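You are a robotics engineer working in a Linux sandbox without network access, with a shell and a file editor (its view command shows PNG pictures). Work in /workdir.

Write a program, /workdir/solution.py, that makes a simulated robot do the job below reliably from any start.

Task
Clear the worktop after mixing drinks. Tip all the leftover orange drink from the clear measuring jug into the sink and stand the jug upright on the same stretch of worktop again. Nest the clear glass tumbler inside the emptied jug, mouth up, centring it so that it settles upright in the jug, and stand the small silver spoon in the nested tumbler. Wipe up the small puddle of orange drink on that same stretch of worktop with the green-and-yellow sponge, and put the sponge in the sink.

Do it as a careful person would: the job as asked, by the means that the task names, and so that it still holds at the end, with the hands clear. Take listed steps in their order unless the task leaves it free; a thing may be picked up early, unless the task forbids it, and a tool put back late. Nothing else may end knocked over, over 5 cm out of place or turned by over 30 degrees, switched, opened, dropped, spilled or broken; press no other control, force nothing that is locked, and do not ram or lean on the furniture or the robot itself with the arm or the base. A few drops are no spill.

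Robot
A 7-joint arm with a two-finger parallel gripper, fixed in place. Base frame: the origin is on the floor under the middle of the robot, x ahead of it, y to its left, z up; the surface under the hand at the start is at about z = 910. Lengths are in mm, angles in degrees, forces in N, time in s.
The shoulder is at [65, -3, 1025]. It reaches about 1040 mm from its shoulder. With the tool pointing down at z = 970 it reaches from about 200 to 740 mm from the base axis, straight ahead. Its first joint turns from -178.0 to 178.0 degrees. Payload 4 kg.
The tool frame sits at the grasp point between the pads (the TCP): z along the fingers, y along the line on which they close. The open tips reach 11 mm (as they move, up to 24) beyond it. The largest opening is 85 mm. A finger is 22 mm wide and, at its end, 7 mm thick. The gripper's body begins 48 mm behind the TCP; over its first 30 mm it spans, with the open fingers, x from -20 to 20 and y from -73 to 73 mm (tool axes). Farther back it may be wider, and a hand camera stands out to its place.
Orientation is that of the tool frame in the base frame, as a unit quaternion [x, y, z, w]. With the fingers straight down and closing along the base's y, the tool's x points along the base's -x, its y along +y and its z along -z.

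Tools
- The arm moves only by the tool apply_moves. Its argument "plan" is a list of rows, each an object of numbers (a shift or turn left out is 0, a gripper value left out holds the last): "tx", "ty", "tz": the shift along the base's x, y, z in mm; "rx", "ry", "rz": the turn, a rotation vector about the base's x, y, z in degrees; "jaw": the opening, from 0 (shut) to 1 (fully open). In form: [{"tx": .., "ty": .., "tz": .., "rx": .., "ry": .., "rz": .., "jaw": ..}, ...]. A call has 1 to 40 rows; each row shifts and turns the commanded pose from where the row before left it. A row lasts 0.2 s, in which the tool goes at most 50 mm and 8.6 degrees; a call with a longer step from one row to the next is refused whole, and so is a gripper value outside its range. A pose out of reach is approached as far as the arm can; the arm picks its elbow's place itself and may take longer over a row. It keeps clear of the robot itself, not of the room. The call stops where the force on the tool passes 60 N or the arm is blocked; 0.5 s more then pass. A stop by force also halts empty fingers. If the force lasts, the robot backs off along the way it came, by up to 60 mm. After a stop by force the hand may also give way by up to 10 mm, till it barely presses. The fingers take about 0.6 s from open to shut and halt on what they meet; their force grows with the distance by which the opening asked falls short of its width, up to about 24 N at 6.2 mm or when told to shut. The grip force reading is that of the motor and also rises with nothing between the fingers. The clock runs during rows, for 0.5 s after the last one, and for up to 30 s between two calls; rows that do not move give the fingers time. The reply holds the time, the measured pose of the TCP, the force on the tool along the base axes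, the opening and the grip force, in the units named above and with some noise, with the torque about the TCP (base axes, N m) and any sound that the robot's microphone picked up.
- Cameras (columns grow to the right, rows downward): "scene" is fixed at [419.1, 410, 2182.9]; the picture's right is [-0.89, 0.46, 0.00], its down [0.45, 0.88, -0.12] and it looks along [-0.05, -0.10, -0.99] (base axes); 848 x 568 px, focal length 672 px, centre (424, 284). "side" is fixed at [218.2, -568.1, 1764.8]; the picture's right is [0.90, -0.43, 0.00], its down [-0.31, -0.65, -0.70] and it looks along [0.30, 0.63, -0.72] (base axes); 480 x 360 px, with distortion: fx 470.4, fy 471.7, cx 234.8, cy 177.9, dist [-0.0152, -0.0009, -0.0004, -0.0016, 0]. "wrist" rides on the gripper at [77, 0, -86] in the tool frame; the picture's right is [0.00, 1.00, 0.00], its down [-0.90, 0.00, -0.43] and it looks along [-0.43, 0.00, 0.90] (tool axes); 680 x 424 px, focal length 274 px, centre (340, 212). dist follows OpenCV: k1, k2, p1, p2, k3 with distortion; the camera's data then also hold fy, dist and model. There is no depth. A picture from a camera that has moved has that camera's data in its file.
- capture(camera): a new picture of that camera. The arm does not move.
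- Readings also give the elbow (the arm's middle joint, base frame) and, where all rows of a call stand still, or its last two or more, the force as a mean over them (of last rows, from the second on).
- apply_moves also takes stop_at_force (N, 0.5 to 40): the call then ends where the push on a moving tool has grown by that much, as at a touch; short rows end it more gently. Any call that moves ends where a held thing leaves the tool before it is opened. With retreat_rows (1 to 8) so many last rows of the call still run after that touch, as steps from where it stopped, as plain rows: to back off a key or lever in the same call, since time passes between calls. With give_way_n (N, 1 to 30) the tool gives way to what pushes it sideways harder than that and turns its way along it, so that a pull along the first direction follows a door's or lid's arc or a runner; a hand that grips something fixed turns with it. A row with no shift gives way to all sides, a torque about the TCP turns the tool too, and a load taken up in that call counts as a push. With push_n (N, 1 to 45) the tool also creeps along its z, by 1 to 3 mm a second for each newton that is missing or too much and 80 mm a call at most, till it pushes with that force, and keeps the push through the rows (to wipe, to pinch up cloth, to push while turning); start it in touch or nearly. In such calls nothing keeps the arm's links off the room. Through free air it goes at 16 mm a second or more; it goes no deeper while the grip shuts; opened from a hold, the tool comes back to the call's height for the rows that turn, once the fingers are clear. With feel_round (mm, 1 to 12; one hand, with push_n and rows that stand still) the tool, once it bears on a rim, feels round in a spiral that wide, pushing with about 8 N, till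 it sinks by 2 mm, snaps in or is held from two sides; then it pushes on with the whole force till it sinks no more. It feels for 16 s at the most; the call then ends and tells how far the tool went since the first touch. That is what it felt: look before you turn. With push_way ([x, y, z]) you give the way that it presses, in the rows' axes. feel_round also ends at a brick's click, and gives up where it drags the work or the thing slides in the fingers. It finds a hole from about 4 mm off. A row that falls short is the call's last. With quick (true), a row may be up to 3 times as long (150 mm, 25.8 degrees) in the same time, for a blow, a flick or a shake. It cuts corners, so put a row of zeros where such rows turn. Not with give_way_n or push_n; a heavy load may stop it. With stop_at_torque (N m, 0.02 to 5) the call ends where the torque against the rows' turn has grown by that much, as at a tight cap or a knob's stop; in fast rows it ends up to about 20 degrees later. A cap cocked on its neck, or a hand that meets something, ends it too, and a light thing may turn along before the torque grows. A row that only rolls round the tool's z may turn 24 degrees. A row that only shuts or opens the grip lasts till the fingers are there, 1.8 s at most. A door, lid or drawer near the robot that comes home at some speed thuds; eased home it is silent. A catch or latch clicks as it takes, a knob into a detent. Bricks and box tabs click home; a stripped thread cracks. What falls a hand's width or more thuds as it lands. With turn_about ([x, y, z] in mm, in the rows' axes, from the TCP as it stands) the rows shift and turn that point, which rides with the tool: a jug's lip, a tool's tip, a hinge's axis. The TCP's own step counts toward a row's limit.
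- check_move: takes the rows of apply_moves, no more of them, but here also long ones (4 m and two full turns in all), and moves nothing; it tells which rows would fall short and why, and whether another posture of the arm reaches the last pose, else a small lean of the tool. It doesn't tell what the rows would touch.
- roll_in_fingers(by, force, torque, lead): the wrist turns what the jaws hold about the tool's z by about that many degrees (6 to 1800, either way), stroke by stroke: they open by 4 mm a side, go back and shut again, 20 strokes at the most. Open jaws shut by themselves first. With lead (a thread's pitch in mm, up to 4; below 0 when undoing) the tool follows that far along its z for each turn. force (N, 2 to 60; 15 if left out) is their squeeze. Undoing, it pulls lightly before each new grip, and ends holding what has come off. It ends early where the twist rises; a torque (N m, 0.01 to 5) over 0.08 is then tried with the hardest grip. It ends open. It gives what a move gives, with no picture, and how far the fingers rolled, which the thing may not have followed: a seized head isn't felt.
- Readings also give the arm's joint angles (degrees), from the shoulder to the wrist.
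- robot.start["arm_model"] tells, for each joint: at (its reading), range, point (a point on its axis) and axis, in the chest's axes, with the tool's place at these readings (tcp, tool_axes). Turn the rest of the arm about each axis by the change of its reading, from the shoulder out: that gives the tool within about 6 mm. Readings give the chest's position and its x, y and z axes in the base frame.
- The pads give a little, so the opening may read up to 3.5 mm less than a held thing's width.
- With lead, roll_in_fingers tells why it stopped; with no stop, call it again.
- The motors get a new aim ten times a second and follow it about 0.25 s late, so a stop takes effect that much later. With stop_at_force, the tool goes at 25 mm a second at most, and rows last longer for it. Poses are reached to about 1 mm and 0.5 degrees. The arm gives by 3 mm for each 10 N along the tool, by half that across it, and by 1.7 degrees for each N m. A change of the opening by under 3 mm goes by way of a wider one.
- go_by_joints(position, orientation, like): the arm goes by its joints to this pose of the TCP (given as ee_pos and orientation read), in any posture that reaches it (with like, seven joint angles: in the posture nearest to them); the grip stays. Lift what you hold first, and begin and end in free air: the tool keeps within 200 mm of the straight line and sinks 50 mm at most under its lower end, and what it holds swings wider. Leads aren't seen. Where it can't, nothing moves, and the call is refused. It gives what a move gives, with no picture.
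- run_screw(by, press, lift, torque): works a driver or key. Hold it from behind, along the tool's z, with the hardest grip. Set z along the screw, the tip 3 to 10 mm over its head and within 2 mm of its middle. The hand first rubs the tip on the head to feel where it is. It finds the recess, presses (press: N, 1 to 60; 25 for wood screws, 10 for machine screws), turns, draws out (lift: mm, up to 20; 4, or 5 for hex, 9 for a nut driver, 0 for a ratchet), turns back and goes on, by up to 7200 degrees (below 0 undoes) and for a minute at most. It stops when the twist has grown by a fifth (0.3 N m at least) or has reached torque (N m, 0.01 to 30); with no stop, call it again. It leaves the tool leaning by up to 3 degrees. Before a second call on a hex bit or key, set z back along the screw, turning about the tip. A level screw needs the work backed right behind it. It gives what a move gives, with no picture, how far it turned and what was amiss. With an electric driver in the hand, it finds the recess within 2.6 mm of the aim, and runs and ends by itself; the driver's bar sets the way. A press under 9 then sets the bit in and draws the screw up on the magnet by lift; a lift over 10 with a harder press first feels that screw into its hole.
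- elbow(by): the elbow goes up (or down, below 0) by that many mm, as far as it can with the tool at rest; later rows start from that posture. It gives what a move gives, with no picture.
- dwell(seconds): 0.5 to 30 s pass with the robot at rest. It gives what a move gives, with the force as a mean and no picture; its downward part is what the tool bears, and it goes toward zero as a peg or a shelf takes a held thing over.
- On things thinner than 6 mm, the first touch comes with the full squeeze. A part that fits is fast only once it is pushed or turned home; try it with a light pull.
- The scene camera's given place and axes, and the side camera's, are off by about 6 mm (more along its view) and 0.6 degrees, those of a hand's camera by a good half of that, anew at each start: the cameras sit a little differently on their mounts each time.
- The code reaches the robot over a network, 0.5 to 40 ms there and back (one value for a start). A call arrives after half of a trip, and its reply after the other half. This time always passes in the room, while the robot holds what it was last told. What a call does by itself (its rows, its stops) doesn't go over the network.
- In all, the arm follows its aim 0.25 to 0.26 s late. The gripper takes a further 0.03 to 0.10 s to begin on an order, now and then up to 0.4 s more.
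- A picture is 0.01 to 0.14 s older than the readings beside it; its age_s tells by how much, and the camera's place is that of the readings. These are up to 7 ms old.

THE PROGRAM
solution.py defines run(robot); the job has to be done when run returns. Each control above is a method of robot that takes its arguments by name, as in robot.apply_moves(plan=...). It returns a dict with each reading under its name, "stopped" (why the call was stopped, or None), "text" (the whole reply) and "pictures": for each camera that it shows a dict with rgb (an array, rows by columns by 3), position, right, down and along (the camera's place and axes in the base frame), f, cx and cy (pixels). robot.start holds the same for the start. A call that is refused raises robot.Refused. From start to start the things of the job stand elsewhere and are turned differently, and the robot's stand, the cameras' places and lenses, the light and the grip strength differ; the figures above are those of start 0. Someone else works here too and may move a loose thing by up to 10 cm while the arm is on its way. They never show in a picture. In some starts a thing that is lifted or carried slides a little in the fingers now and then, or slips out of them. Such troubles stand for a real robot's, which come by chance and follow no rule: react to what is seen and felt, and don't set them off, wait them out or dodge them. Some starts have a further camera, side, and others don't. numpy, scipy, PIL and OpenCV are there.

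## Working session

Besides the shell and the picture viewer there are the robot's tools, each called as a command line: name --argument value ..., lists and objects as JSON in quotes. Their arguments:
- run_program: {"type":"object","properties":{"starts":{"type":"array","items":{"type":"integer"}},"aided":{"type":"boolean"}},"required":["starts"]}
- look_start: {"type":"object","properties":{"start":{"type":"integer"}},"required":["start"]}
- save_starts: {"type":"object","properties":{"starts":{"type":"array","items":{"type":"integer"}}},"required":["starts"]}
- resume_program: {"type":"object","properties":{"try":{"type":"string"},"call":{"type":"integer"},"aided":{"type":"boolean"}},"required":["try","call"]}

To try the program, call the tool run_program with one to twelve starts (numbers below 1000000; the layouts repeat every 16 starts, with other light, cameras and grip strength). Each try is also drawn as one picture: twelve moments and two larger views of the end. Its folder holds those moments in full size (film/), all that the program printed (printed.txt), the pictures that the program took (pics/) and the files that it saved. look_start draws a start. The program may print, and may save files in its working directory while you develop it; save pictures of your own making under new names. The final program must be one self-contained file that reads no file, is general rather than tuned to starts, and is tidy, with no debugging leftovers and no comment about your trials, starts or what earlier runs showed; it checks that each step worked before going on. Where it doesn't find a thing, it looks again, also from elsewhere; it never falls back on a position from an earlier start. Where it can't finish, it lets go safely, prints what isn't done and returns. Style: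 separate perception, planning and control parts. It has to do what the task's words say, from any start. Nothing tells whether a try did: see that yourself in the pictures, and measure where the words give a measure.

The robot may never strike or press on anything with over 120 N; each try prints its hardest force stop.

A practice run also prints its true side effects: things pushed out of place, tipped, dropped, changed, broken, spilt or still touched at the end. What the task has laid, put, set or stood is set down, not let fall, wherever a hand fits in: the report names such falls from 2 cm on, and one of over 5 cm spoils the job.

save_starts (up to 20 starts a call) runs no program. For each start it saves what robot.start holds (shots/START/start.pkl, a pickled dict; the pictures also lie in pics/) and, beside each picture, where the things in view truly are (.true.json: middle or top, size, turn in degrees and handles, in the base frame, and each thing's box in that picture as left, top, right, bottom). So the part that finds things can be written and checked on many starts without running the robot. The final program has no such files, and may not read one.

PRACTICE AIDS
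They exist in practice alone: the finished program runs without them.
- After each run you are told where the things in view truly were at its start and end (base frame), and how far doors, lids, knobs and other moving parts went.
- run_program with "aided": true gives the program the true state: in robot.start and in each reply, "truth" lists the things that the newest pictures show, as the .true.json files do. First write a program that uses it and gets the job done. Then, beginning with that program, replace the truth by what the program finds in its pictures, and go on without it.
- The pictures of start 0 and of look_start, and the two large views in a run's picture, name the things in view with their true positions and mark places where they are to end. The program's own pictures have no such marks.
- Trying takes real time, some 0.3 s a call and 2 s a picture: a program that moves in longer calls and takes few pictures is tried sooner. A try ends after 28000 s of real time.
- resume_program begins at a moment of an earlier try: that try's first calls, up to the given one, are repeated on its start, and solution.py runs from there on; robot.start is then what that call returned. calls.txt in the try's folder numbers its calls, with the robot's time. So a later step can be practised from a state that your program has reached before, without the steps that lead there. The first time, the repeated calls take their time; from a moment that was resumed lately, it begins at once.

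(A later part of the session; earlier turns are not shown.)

View /workdir/view/m.png

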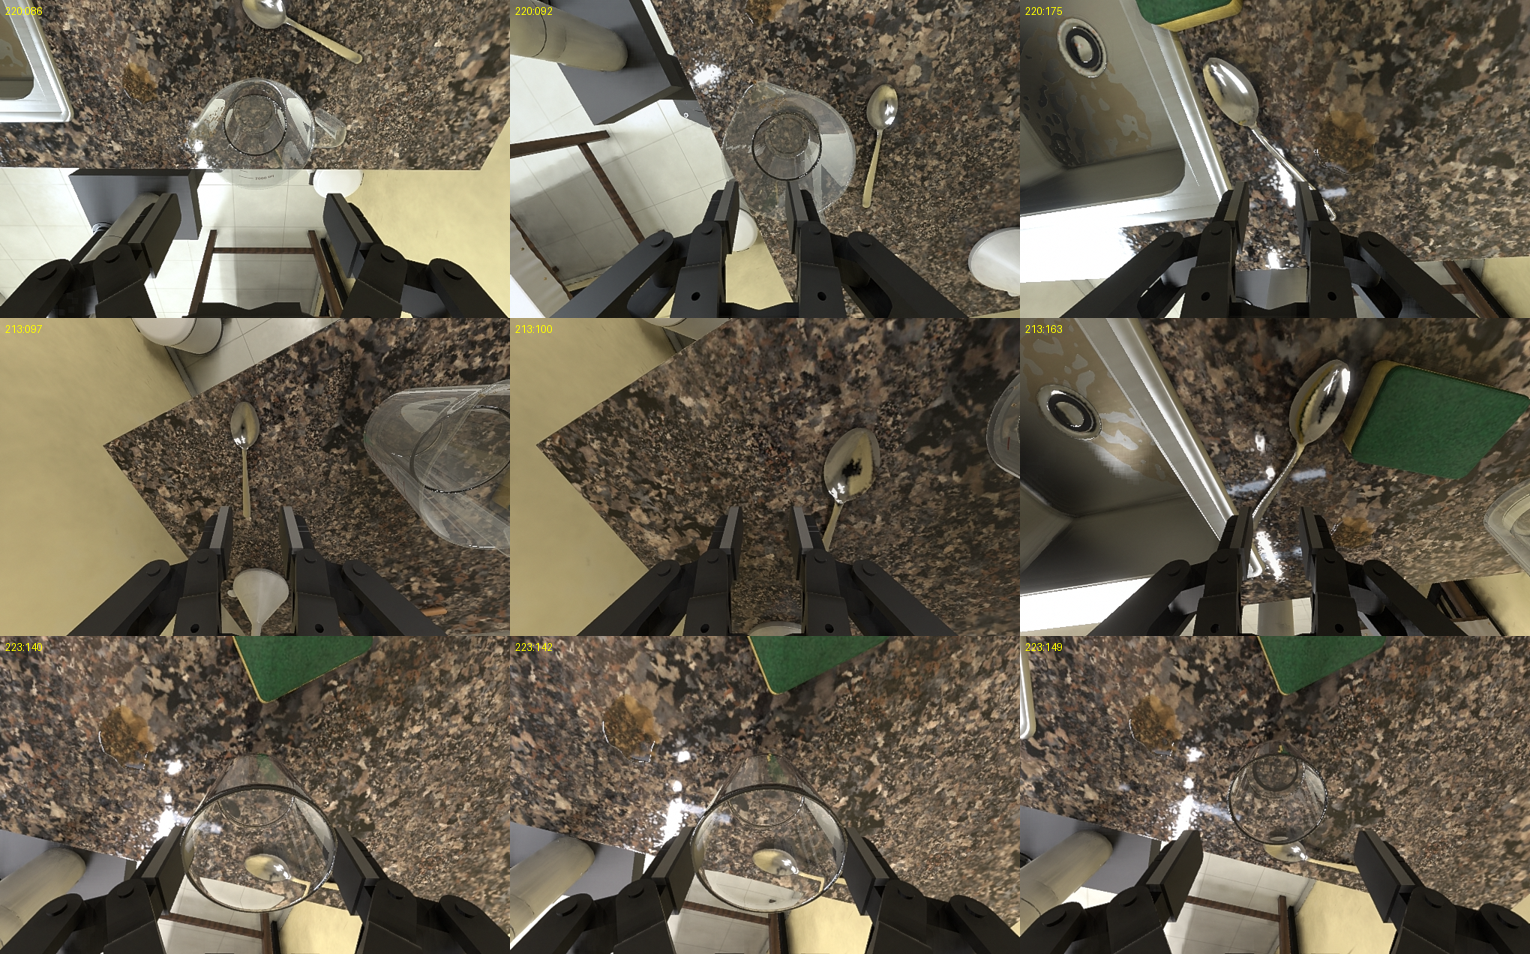

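resume_program --try "029_start220" --call 75 --aided true

```text
start 220: the program ran to its end; ended at 200 s after 0 calls; force stops 0; side effects: jug tipped; glass tipped; jug is still touched; sponge was laid on the spill, not wiped over it; picture: runs/030_start220/film.png
truly, at the start (base frame, mm): sponge middle [596.0, -50.0, 927.0]; sink bowl inside top [593.0, 250.0, 740.0], turned -90.0 degrees; measuring jug middle [666.0, -358.0, 982.0], turned -177.0 degrees; sink bowl middle [595.0, 250.0, 752.0], turned -90.0 degrees; right sink unit worktop top [588.0, -398.0, 910.0], turned -90.0 degrees; tumbler middle [606.0, -153.0, 956.0], turned -58.0 degrees; spoon middle [501.0, -393.0, 919.0], turned 67.0 degrees
truly, at the end (base frame, mm): sponge middle [596.0, -50.0, 927.0]; sink bowl inside top [593.0, 250.0, 740.0], turned -90.0 degrees; measuring jug middle [422.0, -392.0, 989.0], turned -86.0 degrees; sink bowl middle [595.0, 250.0, 752.0], turned -90.0 degrees; right sink unit worktop top [588.0, -398.0, 910.0], turned -90.0 degrees; tumbler middle [419.0, -376.0, 972.0], turned -47.0 degrees; spoon middle [501.0, -393.0, 919.0], turned 67.0 degrees; funnel middle [646.0, -650.0, 972.0], turned -90.0 degrees; wooden spoon middle [798.0, -470.0, 918.0], turned -90.0 degrees
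truly, parts that move: tap spout turns from 0 (shut) to 60 (open) degrees: 0 at the start, 0 to 0 on the way, 0 at the end; tap lever turns from 0 (shut) to 40 (open) degrees: -0 at the start, -0 to -0 on the way, -0 at the end
clock: 199.7
ee_pos: [477.0, -430.2, 1009.3]
orientation: [0.832, 0.544, 0.039, -0.101]
contact_force: [0.7, 0.7, 1.4]
torque: [0.03, 0.04, -0.08]
grip_width: 30.4
grasp_force: 1.1
joint angles: [-49.4, 55.4, -1.3, 26.0, -5.3, 109.4, 113.6]
elbow: [282.8, -265.7, 1265.1]
joints allow a turn about the tool's z of: [300.0, -60.0]
chest position: [0.0, 0.1, 1024.7]
chest axes: [[1.0, 0.0, 0.0], [0.0, 1.0, -0.0001], [0.0, 0.0001, 1.0]]
stopped in row 40: the force on the tool changed by as much as w
```

```bash
cd /workdir; cp dev/solution_029.py solution.py; cmp solution.py runs/029_start220/solution.py && echo restored
```

```text
restored
```

```bash
cd /workdir; printf 'def run(robot):\n    s = robot.start\n    print(s["ee_pos"], s["orientation"], s["joint angles"])\n' > solution.py
```

```text
(no output)
```

resume_program --try "029_start220" --call 71 --aided true

```text
start 220: the program ran to its end; ended at 185 s after 0 calls; force stops 0; side effects: sponge was laid on the spill, not wiped over it; picture: runs/031_start220/film.png
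truly, at the start (base frame, mm): sponge middle [596.0, -50.0, 927.0]; sink bowl inside top [593.0, 250.0, 740.0], turned -90.0 degrees; measuring jug middle [666.0, -358.0, 982.0], turned -177.0 degrees; sink bowl middle [595.0, 250.0, 752.0], turned -90.0 degrees; right sink unit worktop top [588.0, -398.0, 910.0], turned -90.0 degrees; tumbler middle [606.0, -153.0, 956.0], turned -58.0 degrees; spoon middle [501.0, -393.0, 919.0], turned 67.0 degrees
truly, at the end (base frame, mm): sponge middle [596.0, -50.0, 927.0]; sink bowl inside top [593.0, 250.0, 740.0], turned -90.0 degrees; measuring jug middle [391.0, -339.0, 982.0], turned -90.0 degrees; sink bowl middle [595.0, 250.0, 752.0], turned -90.0 degrees; right sink unit worktop top [588.0, -398.0, 910.0], turned -90.0 degrees; tumbler middle [390.0, -323.0, 960.0], turned -56.0 degrees; spoon middle [501.0, -393.0, 919.0], turned 67.0 degrees
truly, parts that move: tap spout turns from 0 (shut) to 60 (open) degrees: 0 at the start, 0 to 0 on the way, 0 at the end; tap lever turns from 0 (shut) to 40 (open) degrees: -0 at the start, -0 to -0 on the way, -0 at the end
[388.6, -321.0, 1166.9] [1.0, 0.004, -0.002, -0.001] [-40.5, 21.0, 6.8, 58.2, -2.4, 101.1, 46.8]
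```

resume_program --try "029_start220" --call 73 --aided true

```text
start 220: the program ran to its end; ended at 190 s after 0 calls; force stops 0; side effects: sponge was laid on the spill, not wiped over it; picture: runs/032_start220/film.png
truly, at the start (base frame, mm): sponge middle [596.0, -50.0, 927.0]; sink bowl inside top [593.0, 250.0, 740.0], turned -90.0 degrees; measuring jug middle [666.0, -358.0, 982.0], turned -177.0 degrees; sink bowl middle [595.0, 250.0, 752.0], turned -90.0 degrees; right sink unit worktop top [588.0, -398.0, 910.0], turned -90.0 degrees; tumbler middle [606.0, -153.0, 956.0], turned -58.0 degrees; spoon middle [501.0, -393.0, 919.0], turned 67.0 degrees
truly, at the end (base frame, mm): sponge middle [596.0, -50.0, 927.0]; sink bowl inside top [593.0, 250.0, 740.0], turned -90.0 degrees; measuring jug middle [391.0, -339.0, 982.0], turned -90.0 degrees; sink bowl middle [595.0, 250.0, 752.0], turned -90.0 degrees; right sink unit worktop top [588.0, -398.0, 910.0], turned -90.0 degrees; tumbler middle [390.0, -323.0, 960.0], turned -56.0 degrees; spoon middle [501.0, -393.0, 919.0], turned 67.0 degrees
[377.2, -328.6, 1135.9] [0.832, 0.545, 0.04, -0.1] [-51.0, 28.9, -1.9, 52.9, -5.4, 109.0, 114.5]
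```

```bash
cd /workdir; cp dev/solution_029.py solution.py; cmp solution.py runs/029_start220/solution.py && echo restored
```

```text
restored
```

```bash
cd /workdir; ls; ls dev; cmp solution.py dev/solution_029.py && echo same; wc -l src/*
```

```text
__pycache__
dev
pics
runs
shots
solution.py
src
start0
view
audit.py
build.sh
common.py
cov.py
digest.py
final.py
held.py
k1.py
k2.py
kin_test.py
lib.py
mk10.py
montage.py
p1.py
p10.py
p11.py
p12.py
p13.py
p14.py
p15.py
p2.py
p3.py
p4.py
p5.py
p6.py
p7.py
p8.py
p9.py
pics.py
q1.py
q2.py
q3.py
q4.py
q5.py
r1.py
r10.py
r11.py
r12.py
r2.py
r3.py
r4.py
r5.py
r6.py
r7.py
r8.py
s1.py
s10.py
s11.py
s2.py
s3.py
s4.py
s5.py
s6.py
s7.py
s8.py
s9.py
solution_020.py
solution_029.py
src_020
sub.py
t1.py
t2.py
t3.py
t4.py
t5.py
t6.py
tags.py
tapgap.py
tplan.py
tstress.py
v10.py
v9.py
watch.py
x
same
   100 src/a_geometry.py
    66 src/b_shapes.py
   229 src/c1_views.py
   175 src/c2_worktop.py
   217 src/c3_outlines.py
    98 src/c4_checks.py
   227 src/d_planning.py
   399 src/d_steps.py
   141 src/e_control.py
   374 src/f_job.py
  2026 total
```

```bash
cd /workdir; cat src/d_planning.py
```

```text
# =============================================================================================
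# Planning
# =============================================================================================

class Kinematics:
    """The arm's joints, from the model that the robot gives. Leading shapes broadcast."""

    def __init__(self, start):
        model = start["arm_model"]
        chest = pose(start["chest position"], np.array(start["chest axes"]).T)
        self.axes = unit(np.array(model["axis"]) @ chest[:3, :3].T)
        self.points = apply(chest, model["point"])
        self.given = np.array(model["at"])
        self.low, self.high = np.array(model["range"]).T
        self.tool = pose(apply(chest, model["tcp"]), Rotation.from_quat(start["orientation"]).as_matrix())
        _, points, tool = self.frames(np.zeros(7))
        self.shoulder = at_height(points[0], points[1, 2])
        self.upper, self.fore, self.hand = np.diff([*points[[1, 3, 5], 2], tool[2, 3]])

    def frames(self, q):
        """The joints' axes, a point on each, and the tool's pose."""
        turns = turn((q - self.given)[..., None] * self.axes)
        links = pose(self.points - np.einsum("...ij,...j->...i", turns, self.points), turns)
        chain, axes, points = np.eye(4), [], []
        for j in range(7):
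            chain = chain @ links[..., j, :, :]
            axes.append(chain[..., :3, :3] @ self.axes[j])
            points.append(chain[..., :3, :3] @ self.points[j] + chain[..., :3, 3])
        return np.stack(axes, -2), np.stack(points, -2), chain @ self.tool

    def track(self, q, goal, rounds=2):
        """The posture that the arm slides into from q when its tool is led to a nearby pose."""
        for _ in range(rounds):
            axes, points, tool = self.frames(q)
            error = np.concatenate([(goal[..., :3, 3] - tool[..., :3, 3]) / 300.0, np.radians(
                turn_vector(goal[..., :3, :3] @ np.swapaxes(tool[..., :3, :3], -1, -2)))], -1)
            jacobian = np.concatenate([np.cross(axes, tool[..., None, :3, 3] - points) / 300.0, axes], -1)
            normal = np.swapaxes(jacobian, -1, -2) @ jacobian + 1e-3 * np.eye(6)
            q = q + np.degrees((jacobian @ np.linalg.solve(normal, error[..., None]))[..., 0])
        return q

    def elbow_up(self, goal):
        """The posture for a pose with the elbow straight up, and how far the pose is within reach."""
        wrist = goal[..., :3, 3] - self.hand * goal[..., :3, 2] - self.shoulder
        span = np.linalg.norm(wrist, axis=-1)
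        bend = np.arccos(np.clip((span ** 2 - self.upper ** 2 - self.fore ** 2) / (2 * self.upper * self.fore),
                                 -0.99, 0.99))
        lean = np.arccos(wrist[..., 2] / span) \
            - np.arctan2(self.fore * np.sin(bend), self.upper + self.fore * np.cos(bend))
        forearm = spin(z=bearing(wrist)) @ spin(y=np.degrees(lean + bend))
        r = (inverse(forearm) @ goal @ spin(z=180.0))[..., :3, :3]
        q = np.stack([np.radians(bearing(wrist)), lean, 0 * lean, bend, -np.arctan2(r[..., 1, 2], r[..., 0, 2]),
                      np.arccos(np.clip(r[..., 2, 2], -1, 1)), -np.arctan2(r[..., 2, 1], -r[..., 2, 0])], -1)
        q = np.degrees(q)
        flipped = np.abs(q[..., 4]) > 135.0
        q[..., 4:] = np.where(flipped[..., None], wrap(q[..., 4:] * [1, -1, 1] + [180, 0, 180]), q[..., 4:])
        return q, self.upper + self.fore - span

    def ease(self, q):
        """1 or more where every joint is well off its ends and the arm off its singular postures."""
        to_ends = np.minimum(q - self.low, self.high - q)
        room = (to_ends - [5, 5, 5, 6, 6, 1, 6]) / [15, 15, 15, 16, 20, 6, 20]
        return np.minimum(room.min(-1), 0.25 + np.abs(q[..., 5]) / 20.0)


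def hand_balls(opening):
    """Balls (x, y, z, radius) in the tool frame that cover the hand: its pads, and the rest."""
    tip, half = fingertip(opening), opening / 2
    pads = [(x, s * (half + 3.5), tip - back, 5.5) for x in (-6, 6) for s in (-1, 1) for back in (5, 24)]
    rest = [ball for s in (-1, 1) for ball in (
        (0, s * (half + 18), tip - 52, 15), (0, s * 58, -75, 16), (0, s * 20, -70, 22), (62, s * 25, -152, 26))]
    rest += [(75, 0, -92, 20), (-46, 0, -105, 24), (0, 0, -105, 40), (0, 0, -150, 44), (0, 0, -200, 46),
             (0, 0, -255, 46), (0, 0, -309, 58)]
    return np.array(pads, float), np.array(rest, float)


class Room:
    """What must not be hit, in the kitchen frame: the walls, the worktop with the sink's bowl,
    and upright posts (x, y, radius, bottom, top) for the tap, the mast and the loose things.
    The things that can be knocked over are widened by `stray`."""

    def __init__(self, things, without=(), stray=0.0):
        self.to_kitchen = inverse(things.kitchen)
        loose = [(*apply(self.to_kitchen, at_height(post, 0))[:2], post[2], 0, post[3])
                 for post in things.bystanders]
        for name, posts in POSTS.items():
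            place, more = getattr(things, name), stray * (name in KEPT_UPRIGHT)
            if place is not None and name not in without:
                loose += [(*apply(self.to_kitchen @ place, [x, 0, 0])[:2], radius + more, 0, top)
                          for x, radius, top in posts]
        if things.nested is not None and things.spoon is None:
            loose.append((*(self.to_kitchen @ things.jug)[:2, 3], SPOON_POST[0] + stray, 0, SPOON_POST[1]))
        mast = [(*apply(self.to_kitchen, [x, y, 0])[:2], radius, bottom - things.level, top - things.level)
                for x, y, radius, bottom, top in MAST if "mast" not in without]
        self.posts = np.array(TAP + mast + loose, np.float32)

    def gap(self, centres, radii, worktop=True):
        """The least free distance of some balls, which are along the last axis but one."""
        x, y, z = np.moveaxis(apply(self.to_kitchen, centres).astype(np.float32), -1, 0).copy()
        free = np.minimum(BACK_WALL - y, SIDE_WALL - x)
        if worktop:
            inset = np.minimum(SINK_HALF[0] - np.abs(x), SINK_HALF[1] - np.abs(y))
            aside = np.maximum(np.maximum(inset, FRONT_EDGE - y), 0.0)
            over = z - np.where(x < SINK_PLATE[1], 6.0, 0.0)
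            free = np.minimum(free, np.where(over > 0, np.hypot(over, aside),
                                             np.where(aside > 0, np.minimum(aside, z + SINK_DEPTH), over)))
        for px, py, radius, bottom, top in self.posts:
            out, above = np.sqrt((x - px) ** 2 + (y - py) ** 2) - radius, np.maximum(z - top, bottom - z)
            free = np.minimum(free, np.sqrt(np.maximum(out, 0) ** 2 + np.maximum(above, 0) ** 2)
                              + np.minimum(np.maximum(out, above), 0))
        return (free - radii).min(-1)


class NoPlan(Exception):
    """No candidate is within reach and clear of the room."""


@dataclass
class Plan:
    path: np.ndarray            # poses of the tool
    joints: np.ndarray          # the posture at each
    badness: float
    index: int                  # which candidate it is
    grasp: np.ndarray           # the tool's pose in the frame of the thing that it takes or holds


def combinations(*options):
    """One flat array for each option, running through all their combinations."""
    return [grid.ravel() for grid in np.meshgrid(*options, indexing="ij")]


def chain(*parts):
    """Joins single poses (candidates x 4 x 4) and runs of poses into one path for each candidate."""
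    parts = [part if part.ndim == 4 else np.reshape(part, (-1, 1, 4, 4)) for part in parts]
    count = max(len(part) for part in parts)
    return np.concatenate([np.broadcast_to(part, (count,) + part.shape[1:]) for part in parts], 1)


def carry(start, position, swing, steps):
    """Poses from `start` straight to a position, turning about the vertical by `swing`, however far."""
    t = np.arange(1, steps + 1) / steps
    origin = start[..., None, :3, 3]
    return pose(origin + t[:, None] * (position[..., None, :] - origin),
                spin(z=t * np.asarray(swing)[..., None])[..., :3, :3] @ start[..., None, :3, :3])


def shortfall(value):
    """Zero along a path whose values all reach 1, and growing as they fall under it."""
    short = np.maximum(1.0 - value, 0.0) ** 2
    return short.max(-1) + 0.5 * short.mean(-1)


class Judge:
    """Rates candidate paths by following them with the arm's model through the room.
    A wary judge also minds the places to which someone may have moved a thing."""

    def __init__(self, kinematics, things, opening, load=None, without=(), load_on_worktop=True, wary=False):
        self.kinematics, self.opening, self.wary = kinematics, opening, wary
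        self.room, self.widened = (Room(things, (load, *without), stray) for stray in (0.0, STRAY))
        self.load, self.load_on_worktop = load, load_on_worktop

    def body(self, q):
        """Balls over the hand, but for its pads, and over the arm; and the tool's poses."""
        _, points, tool = self.kinematics.frames(q)
        rest = hand_balls(self.opening)[1]
        t = np.array([0.25, 0.5, 0.75, 1.0])[:, None]
        forearm = points[..., 5:6, :] + t * (points[..., 3:4, :] - points[..., 5:6, :])
        centres = np.concatenate([apply(tool, rest[:, :3]), forearm], -2)
        return centres, np.concatenate([rest[:, 3], [50, 50, 52, 62]]), tool

    def gaps(self, room, q, grasp):
        """The free distances of the robot and of its load, which it holds at `grasp`."""
        centres, radii, tool = self.body(q)
        pads = hand_balls(self.opening)[0]
        # The pads have to come closer to things than the rest, so their distance counts for more.
        robot = np.minimum(room.gap(centres, radii),
                           1.4 * room.gap(apply(tool, pads[:, :3]), pads[:, 3], worktop=False))
        if self.load is None:
            return robot, np.full_like(robot, 99.0)
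        balls = np.array(BALLS[self.load], float)
        held = apply(tool @ inverse(grasp)[:, None], balls[:, :3])
        return robot, room.gap(held, balls[:, 3], worktop=not self.load_on_worktop)

    def exposure(self, q, grasp):
        """How many postures of each path would meet a thing that has been moved."""
        return (np.minimum(*self.gaps(self.widened, q, grasp)) < 5.0).sum(-1)

    def rate(self, q, ease, grasp):
        robot, load = self.gaps(self.room, q, grasp)
        badness = shortfall(ease) + shortfall(robot / 25.0) + 0.7 * shortfall(load / 25.0)
        if self.wary:
            badness += 0.15 * self.exposure(q, grasp)
        return np.where((ease.min(-1) > 0) & (robot.min(-1) > 2.0) & (load.min(-1) > -8.0), badness, np.inf)

    def best(self, paths, cost=0.0, start=None, grasp=np.eye(4), count=1):
        """The best few paths. The arm begins each in the posture `start`, or else elbow up."""
        kinematics = self.kinematics
        cost, grasp = np.broadcast_to(cost, len(paths)), np.broadcast_to(grasp, (len(paths), 4, 4))
        q, reach = kinematics.elbow_up(paths)
        ease = np.where(reach > 1.0, kinematics.ease(q), -1.0)
        rough = cost + shortfall(ease) + (np.abs(np.diff(q, axis=1)) > 90.0).any((1, 2))
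        if start is not None:
            start = np.broadcast_to(start, (len(paths), 7))
            ease = np.where(reach > 1.0, np.clip(ease + 0.3, 0.05, 1.0), -1.0)      # the elbow may give way
        keep = np.argsort(rough)[:600]
        keep = keep[ease[keep].min(-1) > 0]
        if len(keep):
            rough = cost[keep] + self.rate(q[keep], np.maximum(ease[keep], 1e-3), grasp[keep]) \
                + 0.5 * (rough - cost)[keep]
            keep = keep[np.argsort(rough)[:min(np.isfinite(rough).sum(), 60 + 2 * count)]]
        if not len(keep):
            raise NoPlan("nothing within reach")
        now = q[keep, 0] if start is None else start[keep]
        postures = []
        for goal in np.moveaxis(paths[keep], 1, 0):
            now = kinematics.track(now, goal, 4)
            postures.append(now)
        q = np.stack(postures, 1)
        missed = np.abs(kinematics.frames(q)[2] - paths[keep]).max((-1, -2)) > 1.0
        badness = cost[keep] + self.rate(q, np.where(missed, -1.0, kinematics.ease(q)), grasp[keep])
        plans = [Plan(paths[keep[k]], q[k], float(badness[k]), int(keep[k]), grasp[keep[k]])
                 for k in np.argsort(badness)[:count] if np.isfinite(badness[k])]
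        if not plans:
            raise NoPlan("no clear way")
        return plans
```

```bash
cd /workdir; cat src/d_steps.py
```

```text
OPENINGS = {"jug": 34.0, "tumbler": FULLY_OPEN, "spoon": 30.0, "sponge": FULLY_OPEN}     # on the way in
TUMBLER_BITE = 14.0                 # how far the fingertips reach down the tumbler when it is nested
SPONGE_SQUEEZE = 44.0
POUR_ANGLE = 108.0
CLEAR_HEIGHT = 230.0                # over everything on the worktop
HOPELESS = 10.0                     # the badness of a step that has no plan
STANDOFF = 60.0                     # the hand stops this far from a thing for a last look
NO_BALLS = np.zeros((0, 4))


def backed_off(tools, distance):
    """The tool drawn back from a grasp, half along its fingers and half upward."""
    return pose(unit(UP - tools[..., :3, 2]) * distance) @ tools


def jug_grasps():
    """Pinches of the rim, clear of the spout and the handle, leaning along the rim; and their costs."""
    around, side, tilt = combinations([s * a for a in range(60, 151, 15) for s in (-1, 1)], [-90, 90],
                                      [0.0, 15.0, 30.0, 40.0])
    grasps = spin(z=around) @ shift(JUG_RIM - 1.6, 0, JUG_HEIGHT) @ spin(y=JUG_FLARE) @ shift(z=tilt / 5.0 - 22.0) \
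        @ hand_down(side, tilt) @ shift(z=-8.0)
    return grasps, 0.25 * (tilt / 40.0) ** 2 + 0.2 * ((np.abs(around) - 130.0) / 70.0) ** 2


def tumbler_grasps(tilts=(0.0, 10.0), bite=TUMBLER_BITE):
    """Across the rim, from above or leaning."""
    yaw, tilt = combinations(np.arange(0, 360, 10.0), tilts)
    return shift(z=TUMBLER_HEIGHT) @ hand_down(yaw, tilt) @ shift(z=bite - fingertip(2 * TUMBLER_RIM)), tilt / 60.0


def spoon_grasps(tilts=(0.0, 10.0, 20.0), rolls=(0.0, -7.0, 7.0), hold=-40.0):
    """Across the handle where it has risen off the worktop, which the fingertips' lowest corner touches.
    The camera sees more of the spoon from the bowl's side."""
    side, tilt, roll, skew = combinations([0.0, 180.0], tilts, rolls, [0.0, -10.0, 10.0])
    low = 11.0 * np.abs(np.sin(np.radians(tilt))) + 10.0 * np.abs(np.sin(np.radians(roll)))
    grasps = shift(x=hold, z=low) @ spin(x=roll) @ spin(z=skew) @ spin(y=-tilt) @ hand_down(side) \
        @ shift(z=-fingertip(OPENINGS["spoon"]))
    return grasps, 0.3 * ((tilt - 7.0) / 15.0) ** 2 + (roll / 14.0) ** 2 + np.abs(skew) / 30.0 + side / 300.0


def sponge_grasps():
    """Across its width, with a good part of it left under the fingertips."""
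    side, tilt, roll, skew = combinations([0.0, 180.0], [0.0, 10.0, 20.0, 30.0, 40.0, 48.0],
                                          [0.0, -8.0, 8.0], [0.0, -10.0, 10.0, -18.0, 18.0])
    low = 11.0 * np.sin(np.radians(tilt)) + 30.0 * np.abs(np.sin(np.radians(roll)))
    grasps = shift(z=9.0 + low) @ spin(x=roll) @ hand_down(side + skew, tilt) @ shift(z=-fingertip(SPONGE_SQUEEZE))
    return grasps, (tilt / 50.0) ** 2 + np.abs(roll) / 16.0 + (skew / 20.0) ** 2


def squared(grasp):
    """The grasp of a straight-sided thing once the closing fingers have turned it square to them, and centred it."""
    x, y, _ = apply(grasp, [0.0, 0.0, fingertip(0.0)])
    return shift(x) @ spin(z=-wrap(2.0 * bearing(grasp[:3, 1]) - 180.0) / 2.0) @ shift(-x, -y) @ grasp


def gather(picks):
    """Last poses, grasps, last postures and badnesses of some picks, as arrays."""
    return [np.array(column) for column in zip(*[(p.path[-1], p.grasp, p.joints[-1], p.badness) for p in picks])]


class Planner:
    """Chooses views, grasps and paths. The path of a pick is: standoff, grasp, then the lift."""

    def __init__(self, start):
        self.kinematics = Kinematics(start)

    def judge(self, *arguments, **options):
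        return Judge(self.kinematics, *arguments, **options)

    def outward(self, point):
        return bearing(np.asarray(point) - self.kinematics.shoulder)

    def reach(self, point):
        return np.linalg.norm((np.asarray(point) - self.kinematics.shoulder)[..., :2], axis=-1)

    # ---- Looking and travelling

    def view(self, things, load, grasp, target, distance, roll=0.0, lean=0.0, high=6.0, aside=0.0):
        """A pose from which the hand camera sees the target, `high` degrees over the picture's middle
        and `aside` of it. The line of sight leans outward by about `lean`; the picture's top is
        about `roll` from outward."""
        leans, rolls, more = combinations(np.arange(-30, 51, 5.0), np.arange(-90, 91, 15.0), [0.0, 50.0, 100.0])
        tools = pose(target) @ spin(z=self.outward(target)) @ spin(y=-leans) @ shift(z=distance + more) \
            @ spin(z=rolls) @ spin(x=aside) @ hand_down(0.0, CAMERA_PITCH - high) @ pose(-CAMERA_ON_TOOL)
        cost = np.abs(leans - lean) / 60.0 + np.abs(rolls - roll) / 300.0 + more / 150.0
        return self.judge(things, FULLY_OPEN, load, load_on_worktop=False).best(chain(tools), cost, grasp=grasp)[0]

    def way_up(self, things, tool, posture, opening):
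        """Up over everything, drawing the empty hand in as far as the arm's reach asks."""
        draw, rise = np.arange(0.0, 241.0, 60.0), max(things.level + CLEAR_HEIGHT - tool[2, 3], 0.0)
        tops = pose(rise * UP - draw[:, None] * heading(self.outward(tool[:3, 3]))) @ tool
        return self.judge(things, opening).best(between(tool, tops, 4), draw / 300.0, posture)[0]

    def route(self, things, start, goal, opening, load=None, grasp=np.eye(4)):
        """Postures, not far apart, that lead from one posture to another clear of the room; and whether
        the last bit, from the last of them, goes straight down to where a moved thing might stand."""
        kinematics = self.kinematics
        ends = kinematics.frames(np.stack([start, goal]))[2]
        up, back = combinations([0.0, 70.0, 140.0, 210.0], [0.0, 80.0, 160.0, 240.0])
        offsets = up[:, None] * UP - back[:, None] * heading(self.outward(ends[:, :3, 3]))[:, None]
        raised = np.broadcast_to(np.stack([start, goal])[:, None], (2, len(up), 7))
        for part in (0.33, 0.67, 1.0):
            raised = kinematics.track(raised, pose(part * offsets) @ ends[:, None], 3)
        first, second = combinations(np.arange(len(up)), np.arange(len(up)))
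        stops = np.stack(np.broadcast_arrays(start, raised[0, first], raised[1, second], goal), 1)
        legs = [a[:, None] + np.linspace(0, 1, n)[:, None] * (b - a)[:, None]
                for a, b, n in zip(np.moveaxis(stops, 1, 0), np.moveaxis(stops, 1, 0)[1:], (4, 14, 4))]
        q = np.concatenate(legs, 1)
        within = (np.minimum(raised - kinematics.low, kinematics.high - raised).min(-1) > 0.5) | (up + back == 0.0)
        usable = within[0, first] & within[1, second]
        badness = (up + back)[first] + (up + back)[second] + 60.0 * (first > 0) + 60.0 * (second > 0)
        # The robot guards itself against its mast, so that may be passed more closely.
        for without, least in (((), 1.0), (("mast",), 18.0)):
            judge = self.judge(things, opening, load, without, load_on_worktop=False)
            gap = np.minimum(*judge.gaps(judge.room, q, grasp[None]))
            at_ends = min(gap[0, 0], gap[0, -1]) - 2.0
            usable &= gap.min(-1) > min(at_ends, least)
            badness += 30.0 * np.maximum(min(at_ends, 40.0) - gap.min(-1), 0.0)
        badness += 350.0 * np.sqrt(judge.exposure(legs[1], grasp[None]))
        if not usable.any():
            raise NoPlan("no clear route")
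        k = np.argmin(np.where(usable, badness, np.inf))
        stops = stops[k, [True, first[k] > 0, second[k] > 0, True]]
        route = [a + t * (b - a) for a, b in zip(stops, stops[1:])
                 for t in np.linspace(0, 1, int(np.abs(b - a).max() / 55.0) + 2)[1:]]
        return route[:-1], second[k] > 0 and judge.exposure(legs[2], grasp[None])[k] > 0

    # ---- Taking things

    def picks(self, things, name, grasps, cost, lift, count):
        if getattr(things, name) is None:
            raise NoPlan(f"the {name} is missing")
        tools = getattr(things, name) @ grasps
        lifted = pose(lift * (UP - 0.3 * heading(self.outward(tools[:, :3, 3])))) @ tools
        paths = chain(backed_off(tools, STANDOFF), tools, shift(z=15.0) @ tools, lifted)
        return self.judge(things, OPENINGS[name], without=[name]).best(paths, cost, grasp=grasps, count=count)

    def jug_picks(self, things):
        """Good picks of the jug that differ from one another."""
        grasps, cost = jug_grasps()
        k, rise, draw = combinations(np.arange(len(grasps)), [45.0, 125.0], [0.0, 50.0, 100.0, 160.0])
        tools = things.jug @ grasps[k]
        lifted = pose(rise[:, None] * UP - draw[:, None] * heading(self.outward(things.jug[:3, 3]))) @ tools
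        clear = shift(z=20.0) @ tools
        paths = chain(backed_off(tools, 0.9 * STANDOFF), tools, clear, between(clear, lifted, 3))
        distinct = {}
        for pick in self.judge(things, OPENINGS["jug"], "jug").best(
                paths, cost[k] + draw / 800.0 + rise / 600.0, grasp=grasps[k], count=150):
            distinct.setdefault((k[pick.index], rise[pick.index]), pick)
        return list(distinct.values())[:36]

    def with_route(self, things, name, picks, posture):
        """Those of the picks that the arm can get to from a posture."""
        found = []
        for pick in picks:
            with suppress(NoPlan):
                self.route(things, posture, pick.joints[0], OPENINGS[name])
                found.append(pick)
        if not found:
            raise NoPlan(f"no clear route to the {name}")
        return found

    def pick_for_use(self, things, name, posture=None):
        """The pick that suits the thing's step best; its badness takes in that of the step."""
        if name == "jug":
            picks, use = self.jug_picks(things), self.pour
        elif name == "tumbler":
            picks, use = self.picks(things, name, *tumbler_grasps(), 25.0, 16), self.nest
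        elif name == "spoon":
            picks, use = self.picks(things, name, *spoon_grasps(), 70.0, 12), self.stand
        else:
            picks, use = self.picks(things, name, *sponge_grasps(), 60.0, 10), self.wipe
        if posture is not None:
            picks = self.with_route(things, name, picks, posture)
        plan = use(things, *gather(picks))
        return replace(picks[plan.index], badness=plan.badness)

    def picks_to_fetch(self, things, name):
        """Picks that need only serve to bring the thing to a better place."""
        if name == "jug":
            return self.jug_picks(things)[:12]
        if name == "tumbler":
            return self.picks(things, name, *tumbler_grasps((0.0, 10.0, 20.0, 30.0, 37.0, 45.0), 22.0), 30.0, 12)
        if name == "spoon":
            grasps = spoon_grasps(np.arange(-30, 41, 10.0), np.arange(-14, 15, 7.0), 0.0)
            return self.picks(things, name, *grasps, 40.0, 12)
        raise NoPlan(f"the {name} is out of reach")

    def pick(self, things, name, posture, patience):
        """The pick for a thing's step; or, where that is worse than `patience` or cannot be had, a
        pick to fetch it first. Tells which of the two it is."""
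        direct = None
        with suppress(NoPlan):
            direct = self.pick_for_use(things, name, posture)
        if direct is None or direct.badness > patience:
            with suppress(NoPlan):
                for pick in self.with_route(things, name, self.picks_to_fetch(things, name), posture)[:4]:
                    with suppress(NoPlan):
                        plan = self.bring_near(things, name, pick.path[-1], pick.grasp, pick.joints[-1])
                        if plan.badness + pick.badness < (direct.badness if direct else HOPELESS):
                            return pick, False
        if direct is None:
            raise NoPlan(f"the hand cannot get at the {name}")
        return direct, True

    # ---- Setting things down

    def places(self, things, name, space=NO_BALLS):
        """Poses on the worktop for a thing, within easy reach and out of the way, also of the balls
        `space`; and their costs. The best come first."""
        x, y, across = combinations(np.arange(SINK_PLATE[1] + 60.0, FAR_END - 60.0, 20.0),
                                    np.arange(FRONT_EDGE + 65.0, BACK_WALL - 60.0, 20.0),
                                    [-120.0, -90.0, -60.0, 60.0, 90.0, 120.0] if name == "jug" else range(0, 360, 30))
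        spots = apply(things.kitchen, np.stack([x, y, 0 * x], -1))
        near = self.reach(spots) < 640.0
        spots, across = spots[near], across[near]
        places, posts = pose(spots) @ spin(z=self.outward(spots) + across), np.array(POSTS[name], float)
        centres = apply(places, posts[:, :1] * [1, 0, 0])
        local = apply(inverse(things.kitchen), centres)
        inside = (np.minimum(local[..., 1] - FRONT_EDGE, local[..., 0] - SINK_PLATE[1] + 25.0) - posts[:, 1]).min(-1)
        beside = Room(things, [name]).gap(centres + 5.0 * UP, posts[:, 1], worktop=False)
        dry = np.full(len(places), 99.0)
        if things.puddle is not None:
            dry = (np.linalg.norm(centres - things.puddle[:3, 3], axis=-1) - posts[:, 1]).min(-1) - things.puddle_radius
        out = np.linalg.norm(centres[:, :, None, :2] - space[:, :2], axis=-1) - posts[:, 1:2]
        above = np.maximum(space[:, 2] - things.level - posts[:, 2:], 0.0)
        free = (np.hypot(np.maximum(out, 0.0), above) - space[:, 3]).min((1, 2), initial=99.0)
        rooms = np.array([free / 35.0, beside / 55.0, inside / 60.0, dry / 35.0])
        cost = (np.maximum(1.0 - rooms, 0.0) ** 2).sum(0) + (np.maximum(self.reach(spots) - 500.0, 0) / 110.0) ** 2
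        cost = np.where((inside > 20.0) & (beside > 10.0) & (dry > 8.0), cost, np.inf)
        if not np.isfinite(cost).any():
            raise NoPlan(f"no place for the {name}")
        keep = np.argsort(cost)[:min(np.isfinite(cost).sum(), 400)]
        return places[keep], cost[keep]

    def ways_upright(self, things, name, tool, grasp, posture, places, cost):
        """Ways that carry a held thing upright from where it is to one of the places."""
        held = tool @ inverse(grasp)
        k, way, rise, draw = combinations(np.arange(len(places)), [-360.0, 0.0, 360.0], [40.0, 125.0, 175.0],
                                          [0.0, 80.0])
        swing = wrap(bearing(places[k, :3, 0]) - bearing(held[:3, 0])) + way
        keep = (np.abs(swing) < 270.0) & ((rise > 100.0) | (draw == 0.0))
        k, swing, rise, draw = k[keep], swing[keep], rise[keep], draw[keep]
        start = pose(at_height(held[:3, 3], things.level) + rise[:, None] * UP
                     - draw[:, None] * heading(self.outward(held[:3, 3]))) @ spin(z=bearing(held[:3, 0]))
        travel = carry(start, places[k, :3, 3] + rise[:, None] * UP, swing, 8)
        paths = chain(between(held, start, 2), travel, shift(z=20.0) @ places[k], places[k]) @ grasp
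        cost = cost[k] + np.abs(swing) / 900.0 + rise / 600.0 + draw / 800.0
        judge, plans = self.judge(things, OPENINGS[name], name, wary=True), []
        for group in sorted(set(zip(rise, draw))):
            among = np.flatnonzero((rise == group[0]) & (draw == group[1]))
            with suppress(NoPlan):
                plans += judge.best(paths[among], cost[among], posture, grasp, count=40)
        return plans

    def ways_down(self, things, name, grasp, posture, places, cost):
        """Ways that bring a held thing down onto one of the places, from over it."""
        paths = chain(shift(z=80.0) @ places, shift(z=20.0) @ places, places) @ grasp
        turning = np.abs(self.kinematics.elbow_up(paths[:, 0])[0] - posture).max(-1)
        return self.judge(things, OPENINGS[name], name).best(paths, cost + turning / 900.0, grasp=grasp, count=80)

    def set_down(self, things, name, tool, grasp, posture, space, outlook):
        """The way of a held thing to a place that leaves a good outlook; the last pose stands it there."""
        places, rated = self.places(things, name, space), []
        if name in KEPT_UPRIGHT:
            plans = self.ways_upright(things, name, tool, grasp, posture, *places)
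        else:
            plans = self.ways_down(things, name, grasp, posture, *places)
        for plan in sorted(plans, key=lambda plan: plan.badness):
            if len(rated) == 10 or any(other.badness < plan.badness + 0.6 for other in rated):
                break
            if all(np.abs(other.path[-1] - plan.path[-1])[:3].dot([50, 50, 0, 1]).max() > 50.0 for other in rated):
                then = replace(things, **{name: plan.path[-1] @ inverse(grasp)})
                rated.append(replace(plan, badness=plan.badness + outlook(then)))
        if not rated:
            raise NoPlan(f"no place for the {name}")
        return min(rated, key=lambda plan: plan.badness)

    def effort(self, things, name, may_fetch=False):
        """How hard the step with this thing will be."""
        if getattr(things, name) is None or name == "sponge" and things.puddle is None:
            return 0.0
        with suppress(NoPlan):
            return self.pick_for_use(things, name).badness
        with suppress(NoPlan):
            if may_fetch:
                fetching = 1.0 + self.picks_to_fetch(things, name)[0].badness
                return fetching + self.effort(replace(things, **{name: self.places(things, name)[0][0]}), name)
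        return HOPELESS

    def outlook(self, things):
        """How hard the later steps will be with the jug where it is, or a little farther off."""
        things = replace(things, jug=pose(8.0 * heading(self.outward(things.jug[:3, 3]))) @ things.jug)
        nested = replace(things, tumbler=None, nested=np.eye(4))
        return self.effort(things, "tumbler", True) + self.effort(nested, "spoon", True) \
            + self.effort(replace(nested, spoon=None), "sponge")

    def bring_near(self, things, name, tool, grasp, posture):
        """To where the thing can be taken anew for its step."""
        return self.set_down(things, name, tool, grasp, posture, NO_BALLS, lambda then: self.effort(then, name))

    def stand_jug(self, things, name, tool, grasp, posture):
        """To where the tumbler and the spoon go in well, and the jug is not in the hand's way."""
        bare, space = replace(things, jug=None), [NO_BALLS]
        if things.puddle is not None:
            space.append(np.append(things.puddle[:3, 3] + 100.0 * UP, things.puddle_radius + 70.0)[None])
        for other, grasps in (("tumbler", tumbler_grasps()), ("spoon", spoon_grasps()), ("sponge", sponge_grasps())):
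            with suppress(NoPlan):
                posture_there = self.picks(bare, other, *grasps, 40.0, 1)[0].joints[1]
                space.append(np.column_stack(self.judge(bare, OPENINGS[other]).body(posture_there)[:2]))
        return self.set_down(things, name, tool, grasp, posture, np.concatenate(space), self.outlook)

    # ---- The steps. Each takes ways of holding its thing, as `gather` gives them, and returns the
    # ---- best plan; the plan's index tells which of these ways it starts from.

    def pour(self, things, tools, grasps, postures, cost):
        """Ten poses lead over the sink; the rest tip the jug about its spout."""
        k, swing, x, height = combinations(np.arange(len(tools)), np.arange(-240, 241, 15.0), [10.0, 95.0],
                                           [55.0, 100.0, 135.0])
        jugs = (tools @ inverse(grasps))[k]
        yaw = bearing(jugs[:, :3, 0]) + swing
        lip = apply(things.kitchen, np.stack([x, 0 * x - 50.0, height], -1)) - 25.0 * heading(yaw)
        high = lip * [1, 1, 0] + (jugs[:, 2, 3] + JUG_HEIGHT)[:, None] * UP
        angles = np.linspace(0.0, POUR_ANGLE, 9)[1:]
        lips = high[:, None] + np.minimum(angles / 65.0, 1.0)[:, None] * (lip - high)[:, None]
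        tipping = pose(lips) @ spin(z=yaw)[:, None] @ spin(y=angles) @ shift(-JUG_SPOUT, 0.0, -JUG_HEIGHT)
        over_sink = high - JUG_SPOUT * heading(yaw) - JUG_HEIGHT * UP
        travel = carry(pose(jugs[:, :3, 3]) @ spin(z=yaw - swing), over_sink, swing, 10)
        plan = self.judge(things, 6.0, "jug", load_on_worktop=False, wary=True).best(
            chain(travel, tipping) @ grasps[k][:, None], cost[k] + np.abs(swing) / 900.0 + (height / 180.0) ** 2,
            postures[k], grasps[k])[0]
        return replace(plan, index=k[plan.index])

    def nest(self, things, tools, grasps, postures, cost):
        """Nine poses lead up and over the jug; the rest down into it, a finger on the spout's side."""
        k, side, way, draw, lean = combinations(np.arange(len(tools)), [-90.0, 90.0], [-360.0, 0.0, 360.0],
                                                [0.0, 70.0, 140.0], [0.0, 10.0])
        swing = wrap(bearing(things.jug[:3, 0]) + side - bearing(np.cross(UP, tools[k, :3, 1]))) + way
        keep = np.abs(swing) < 200.0
        k, swing, draw, lean = k[keep], swing[keep], draw[keep], lean[keep]
        held, height = tools[k] @ inverse(grasps[k]), things.level + JUG_HEIGHT + 22.0
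        drawn_in = held[:, :3, 3] - draw[:, None] * heading(self.outward(held[:, :3, 3]))
        raised = pose(drawn_in * [1, 1, 0] + height * UP) @ spin(z=bearing(held[:, :3, 0]))
        travel = carry(raised, at_height(things.jug[:3, 3], height), swing, 6)
        down = between(travel[:, -1], shift(z=things.level + JUG_FLOOR + 40.0 - height) @ travel[:, -1], 4)
        rims = chain(between(held, raised, 3), travel, down) @ shift(z=TUMBLER_HEIGHT)
        share = np.array([0.33, 0.67] + [1.0] * 7 + [0.7, 0.35, 0.0, 0.0])
        rims[..., :3, :3] = turn((lean[:, None] * share)[..., None] * heading(self.outward(rims[..., :3, 3]) - 90.0)) \
            @ rims[..., :3, :3]
        paths = rims @ shift(z=-TUMBLER_HEIGHT) @ grasps[k][:, None]
        cost = cost[k] + np.abs(swing) / 600.0 + draw / 800.0 + lean / 25.0
        # The descent into the jug is close by design; only the way there must keep clear of it.
        outside = self.judge(things, FULLY_OPEN, "tumbler", wary=True).best(
            paths[:, :9], cost, postures[k], grasps[k], count=40)
        chosen = [plan.index for plan in outside]
        plan = self.judge(things, FULLY_OPEN, without=["jug", "tumbler"]).best(
            paths[chosen], [plan.badness for plan in outside], postures[k][chosen], grasps[k][chosen])[0]
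        return replace(plan, index=k[chosen[plan.index]])

    def stand(self, things, tools, grasps, postures, cost):
        """Four poses lead the spoon, bowl down and leaning away from the hand, from over the jug to the
        tumbler's floor; the rest take the hand away."""
        k, yaw, lean = combinations(np.arange(len(grasps)), np.arange(0, 360, 15.0), [8.0, 14.0, 20.0])
        floor = at_height((things.jug @ things.nested)[:3, 3], things.level + JUG_FLOOR + TUMBLER_FLOOR)
        standing = pose(floor) @ spin(z=yaw) @ shift(x=0.6 * lean) @ spin(y=90.0 - lean) @ pose(-SPOON_TIP) @ grasps[k]
        entering = pose(TUMBLER_HEIGHT * UP - 0.5 * lean[:, None] * heading(yaw)) @ standing
        away = standing @ shift(z=-60.0)
        paths = chain(shift(z=JUG_HEIGHT + 10.0 - TUMBLER_HEIGHT) @ entering, entering, between(entering, standing, 2),
                      away, shift(z=50.0) @ away)
        wall = [(x, y, 3.0, JUG_HEIGHT) for x, y, _ in apply(things.jug, JUG_RIM * heading(np.arange(0, 360, 15.0)))]
        wall += [(*apply(things.jug, [x, 0, 0])[:2], radius, top) for x, radius, top in POSTS["jug"][1:]]
        hollow = replace(things, bystanders=things.bystanders + wall)
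        judge = self.judge(hollow, OPENINGS["spoon"], without=["spoon", "jug"])
        plan = judge.best(paths, cost[k] + (20.0 - lean) / 60.0, grasp=grasps[k])[0]
        return replace(plan, index=k[plan.index])

    def wipe(self, things, tools, grasps, postures, cost):
        """The sponge over the puddle, on it, and at the ends of two strokes that cross there."""
        if things.puddle is None:
            raise NoPlan("the puddle is missing")
        k, yaw = combinations(np.arange(len(grasps)), np.arange(0, 360, 15.0))
        middle, half = pose(things.puddle[:3, 3]) @ spin(z=yaw), things.puddle_radius + 15.0
        ends = [middle @ shift(x, y) for x, y in ((0.0, half), (0.0, -half), (half - 15.0, 0.0), (15.0 - half, 0.0))]
        paths = chain(shift(z=90.0) @ middle, middle, *ends) @ grasps[k][:, None]
        turning = np.abs(self.kinematics.elbow_up(paths[:, 0])[0] - postures[k]).max(-1)
        plan = self.judge(things, SPONGE_SQUEEZE, "sponge").best(paths, cost[k] + turning / 1500.0, grasp=grasps[k])[0]
        return replace(plan, index=k[plan.index])

    def into_sink(self, things, grasp, posture):
        """The sponge from over the sink down to its floor, beside the drain."""
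        x, y, yaw = combinations([-110.0, -60.0, 0.0, 60.0, 110.0], [-70.0, -35.0, 0.0, 35.0], np.arange(0, 360, 15.0))
        lying = things.kitchen @ shift(x, y, -SINK_DEPTH) @ spin(z=yaw) @ grasp
        above = shift(z=SINK_DEPTH + 70.0) @ lying
        cost = np.maximum(1 - np.hypot(x, y) / 100.0, 0) ** 2 + np.hypot(x - 80.0, y + 35.0) / 1500.0 \
            + np.abs(self.kinematics.elbow_up(above)[0] - posture).max(-1) / 1500.0
        paths = chain(above, between(above, lying, 5))
        return self.judge(things, FULLY_OPEN, "sponge").best(paths, cost, grasp=grasp)[0]
```

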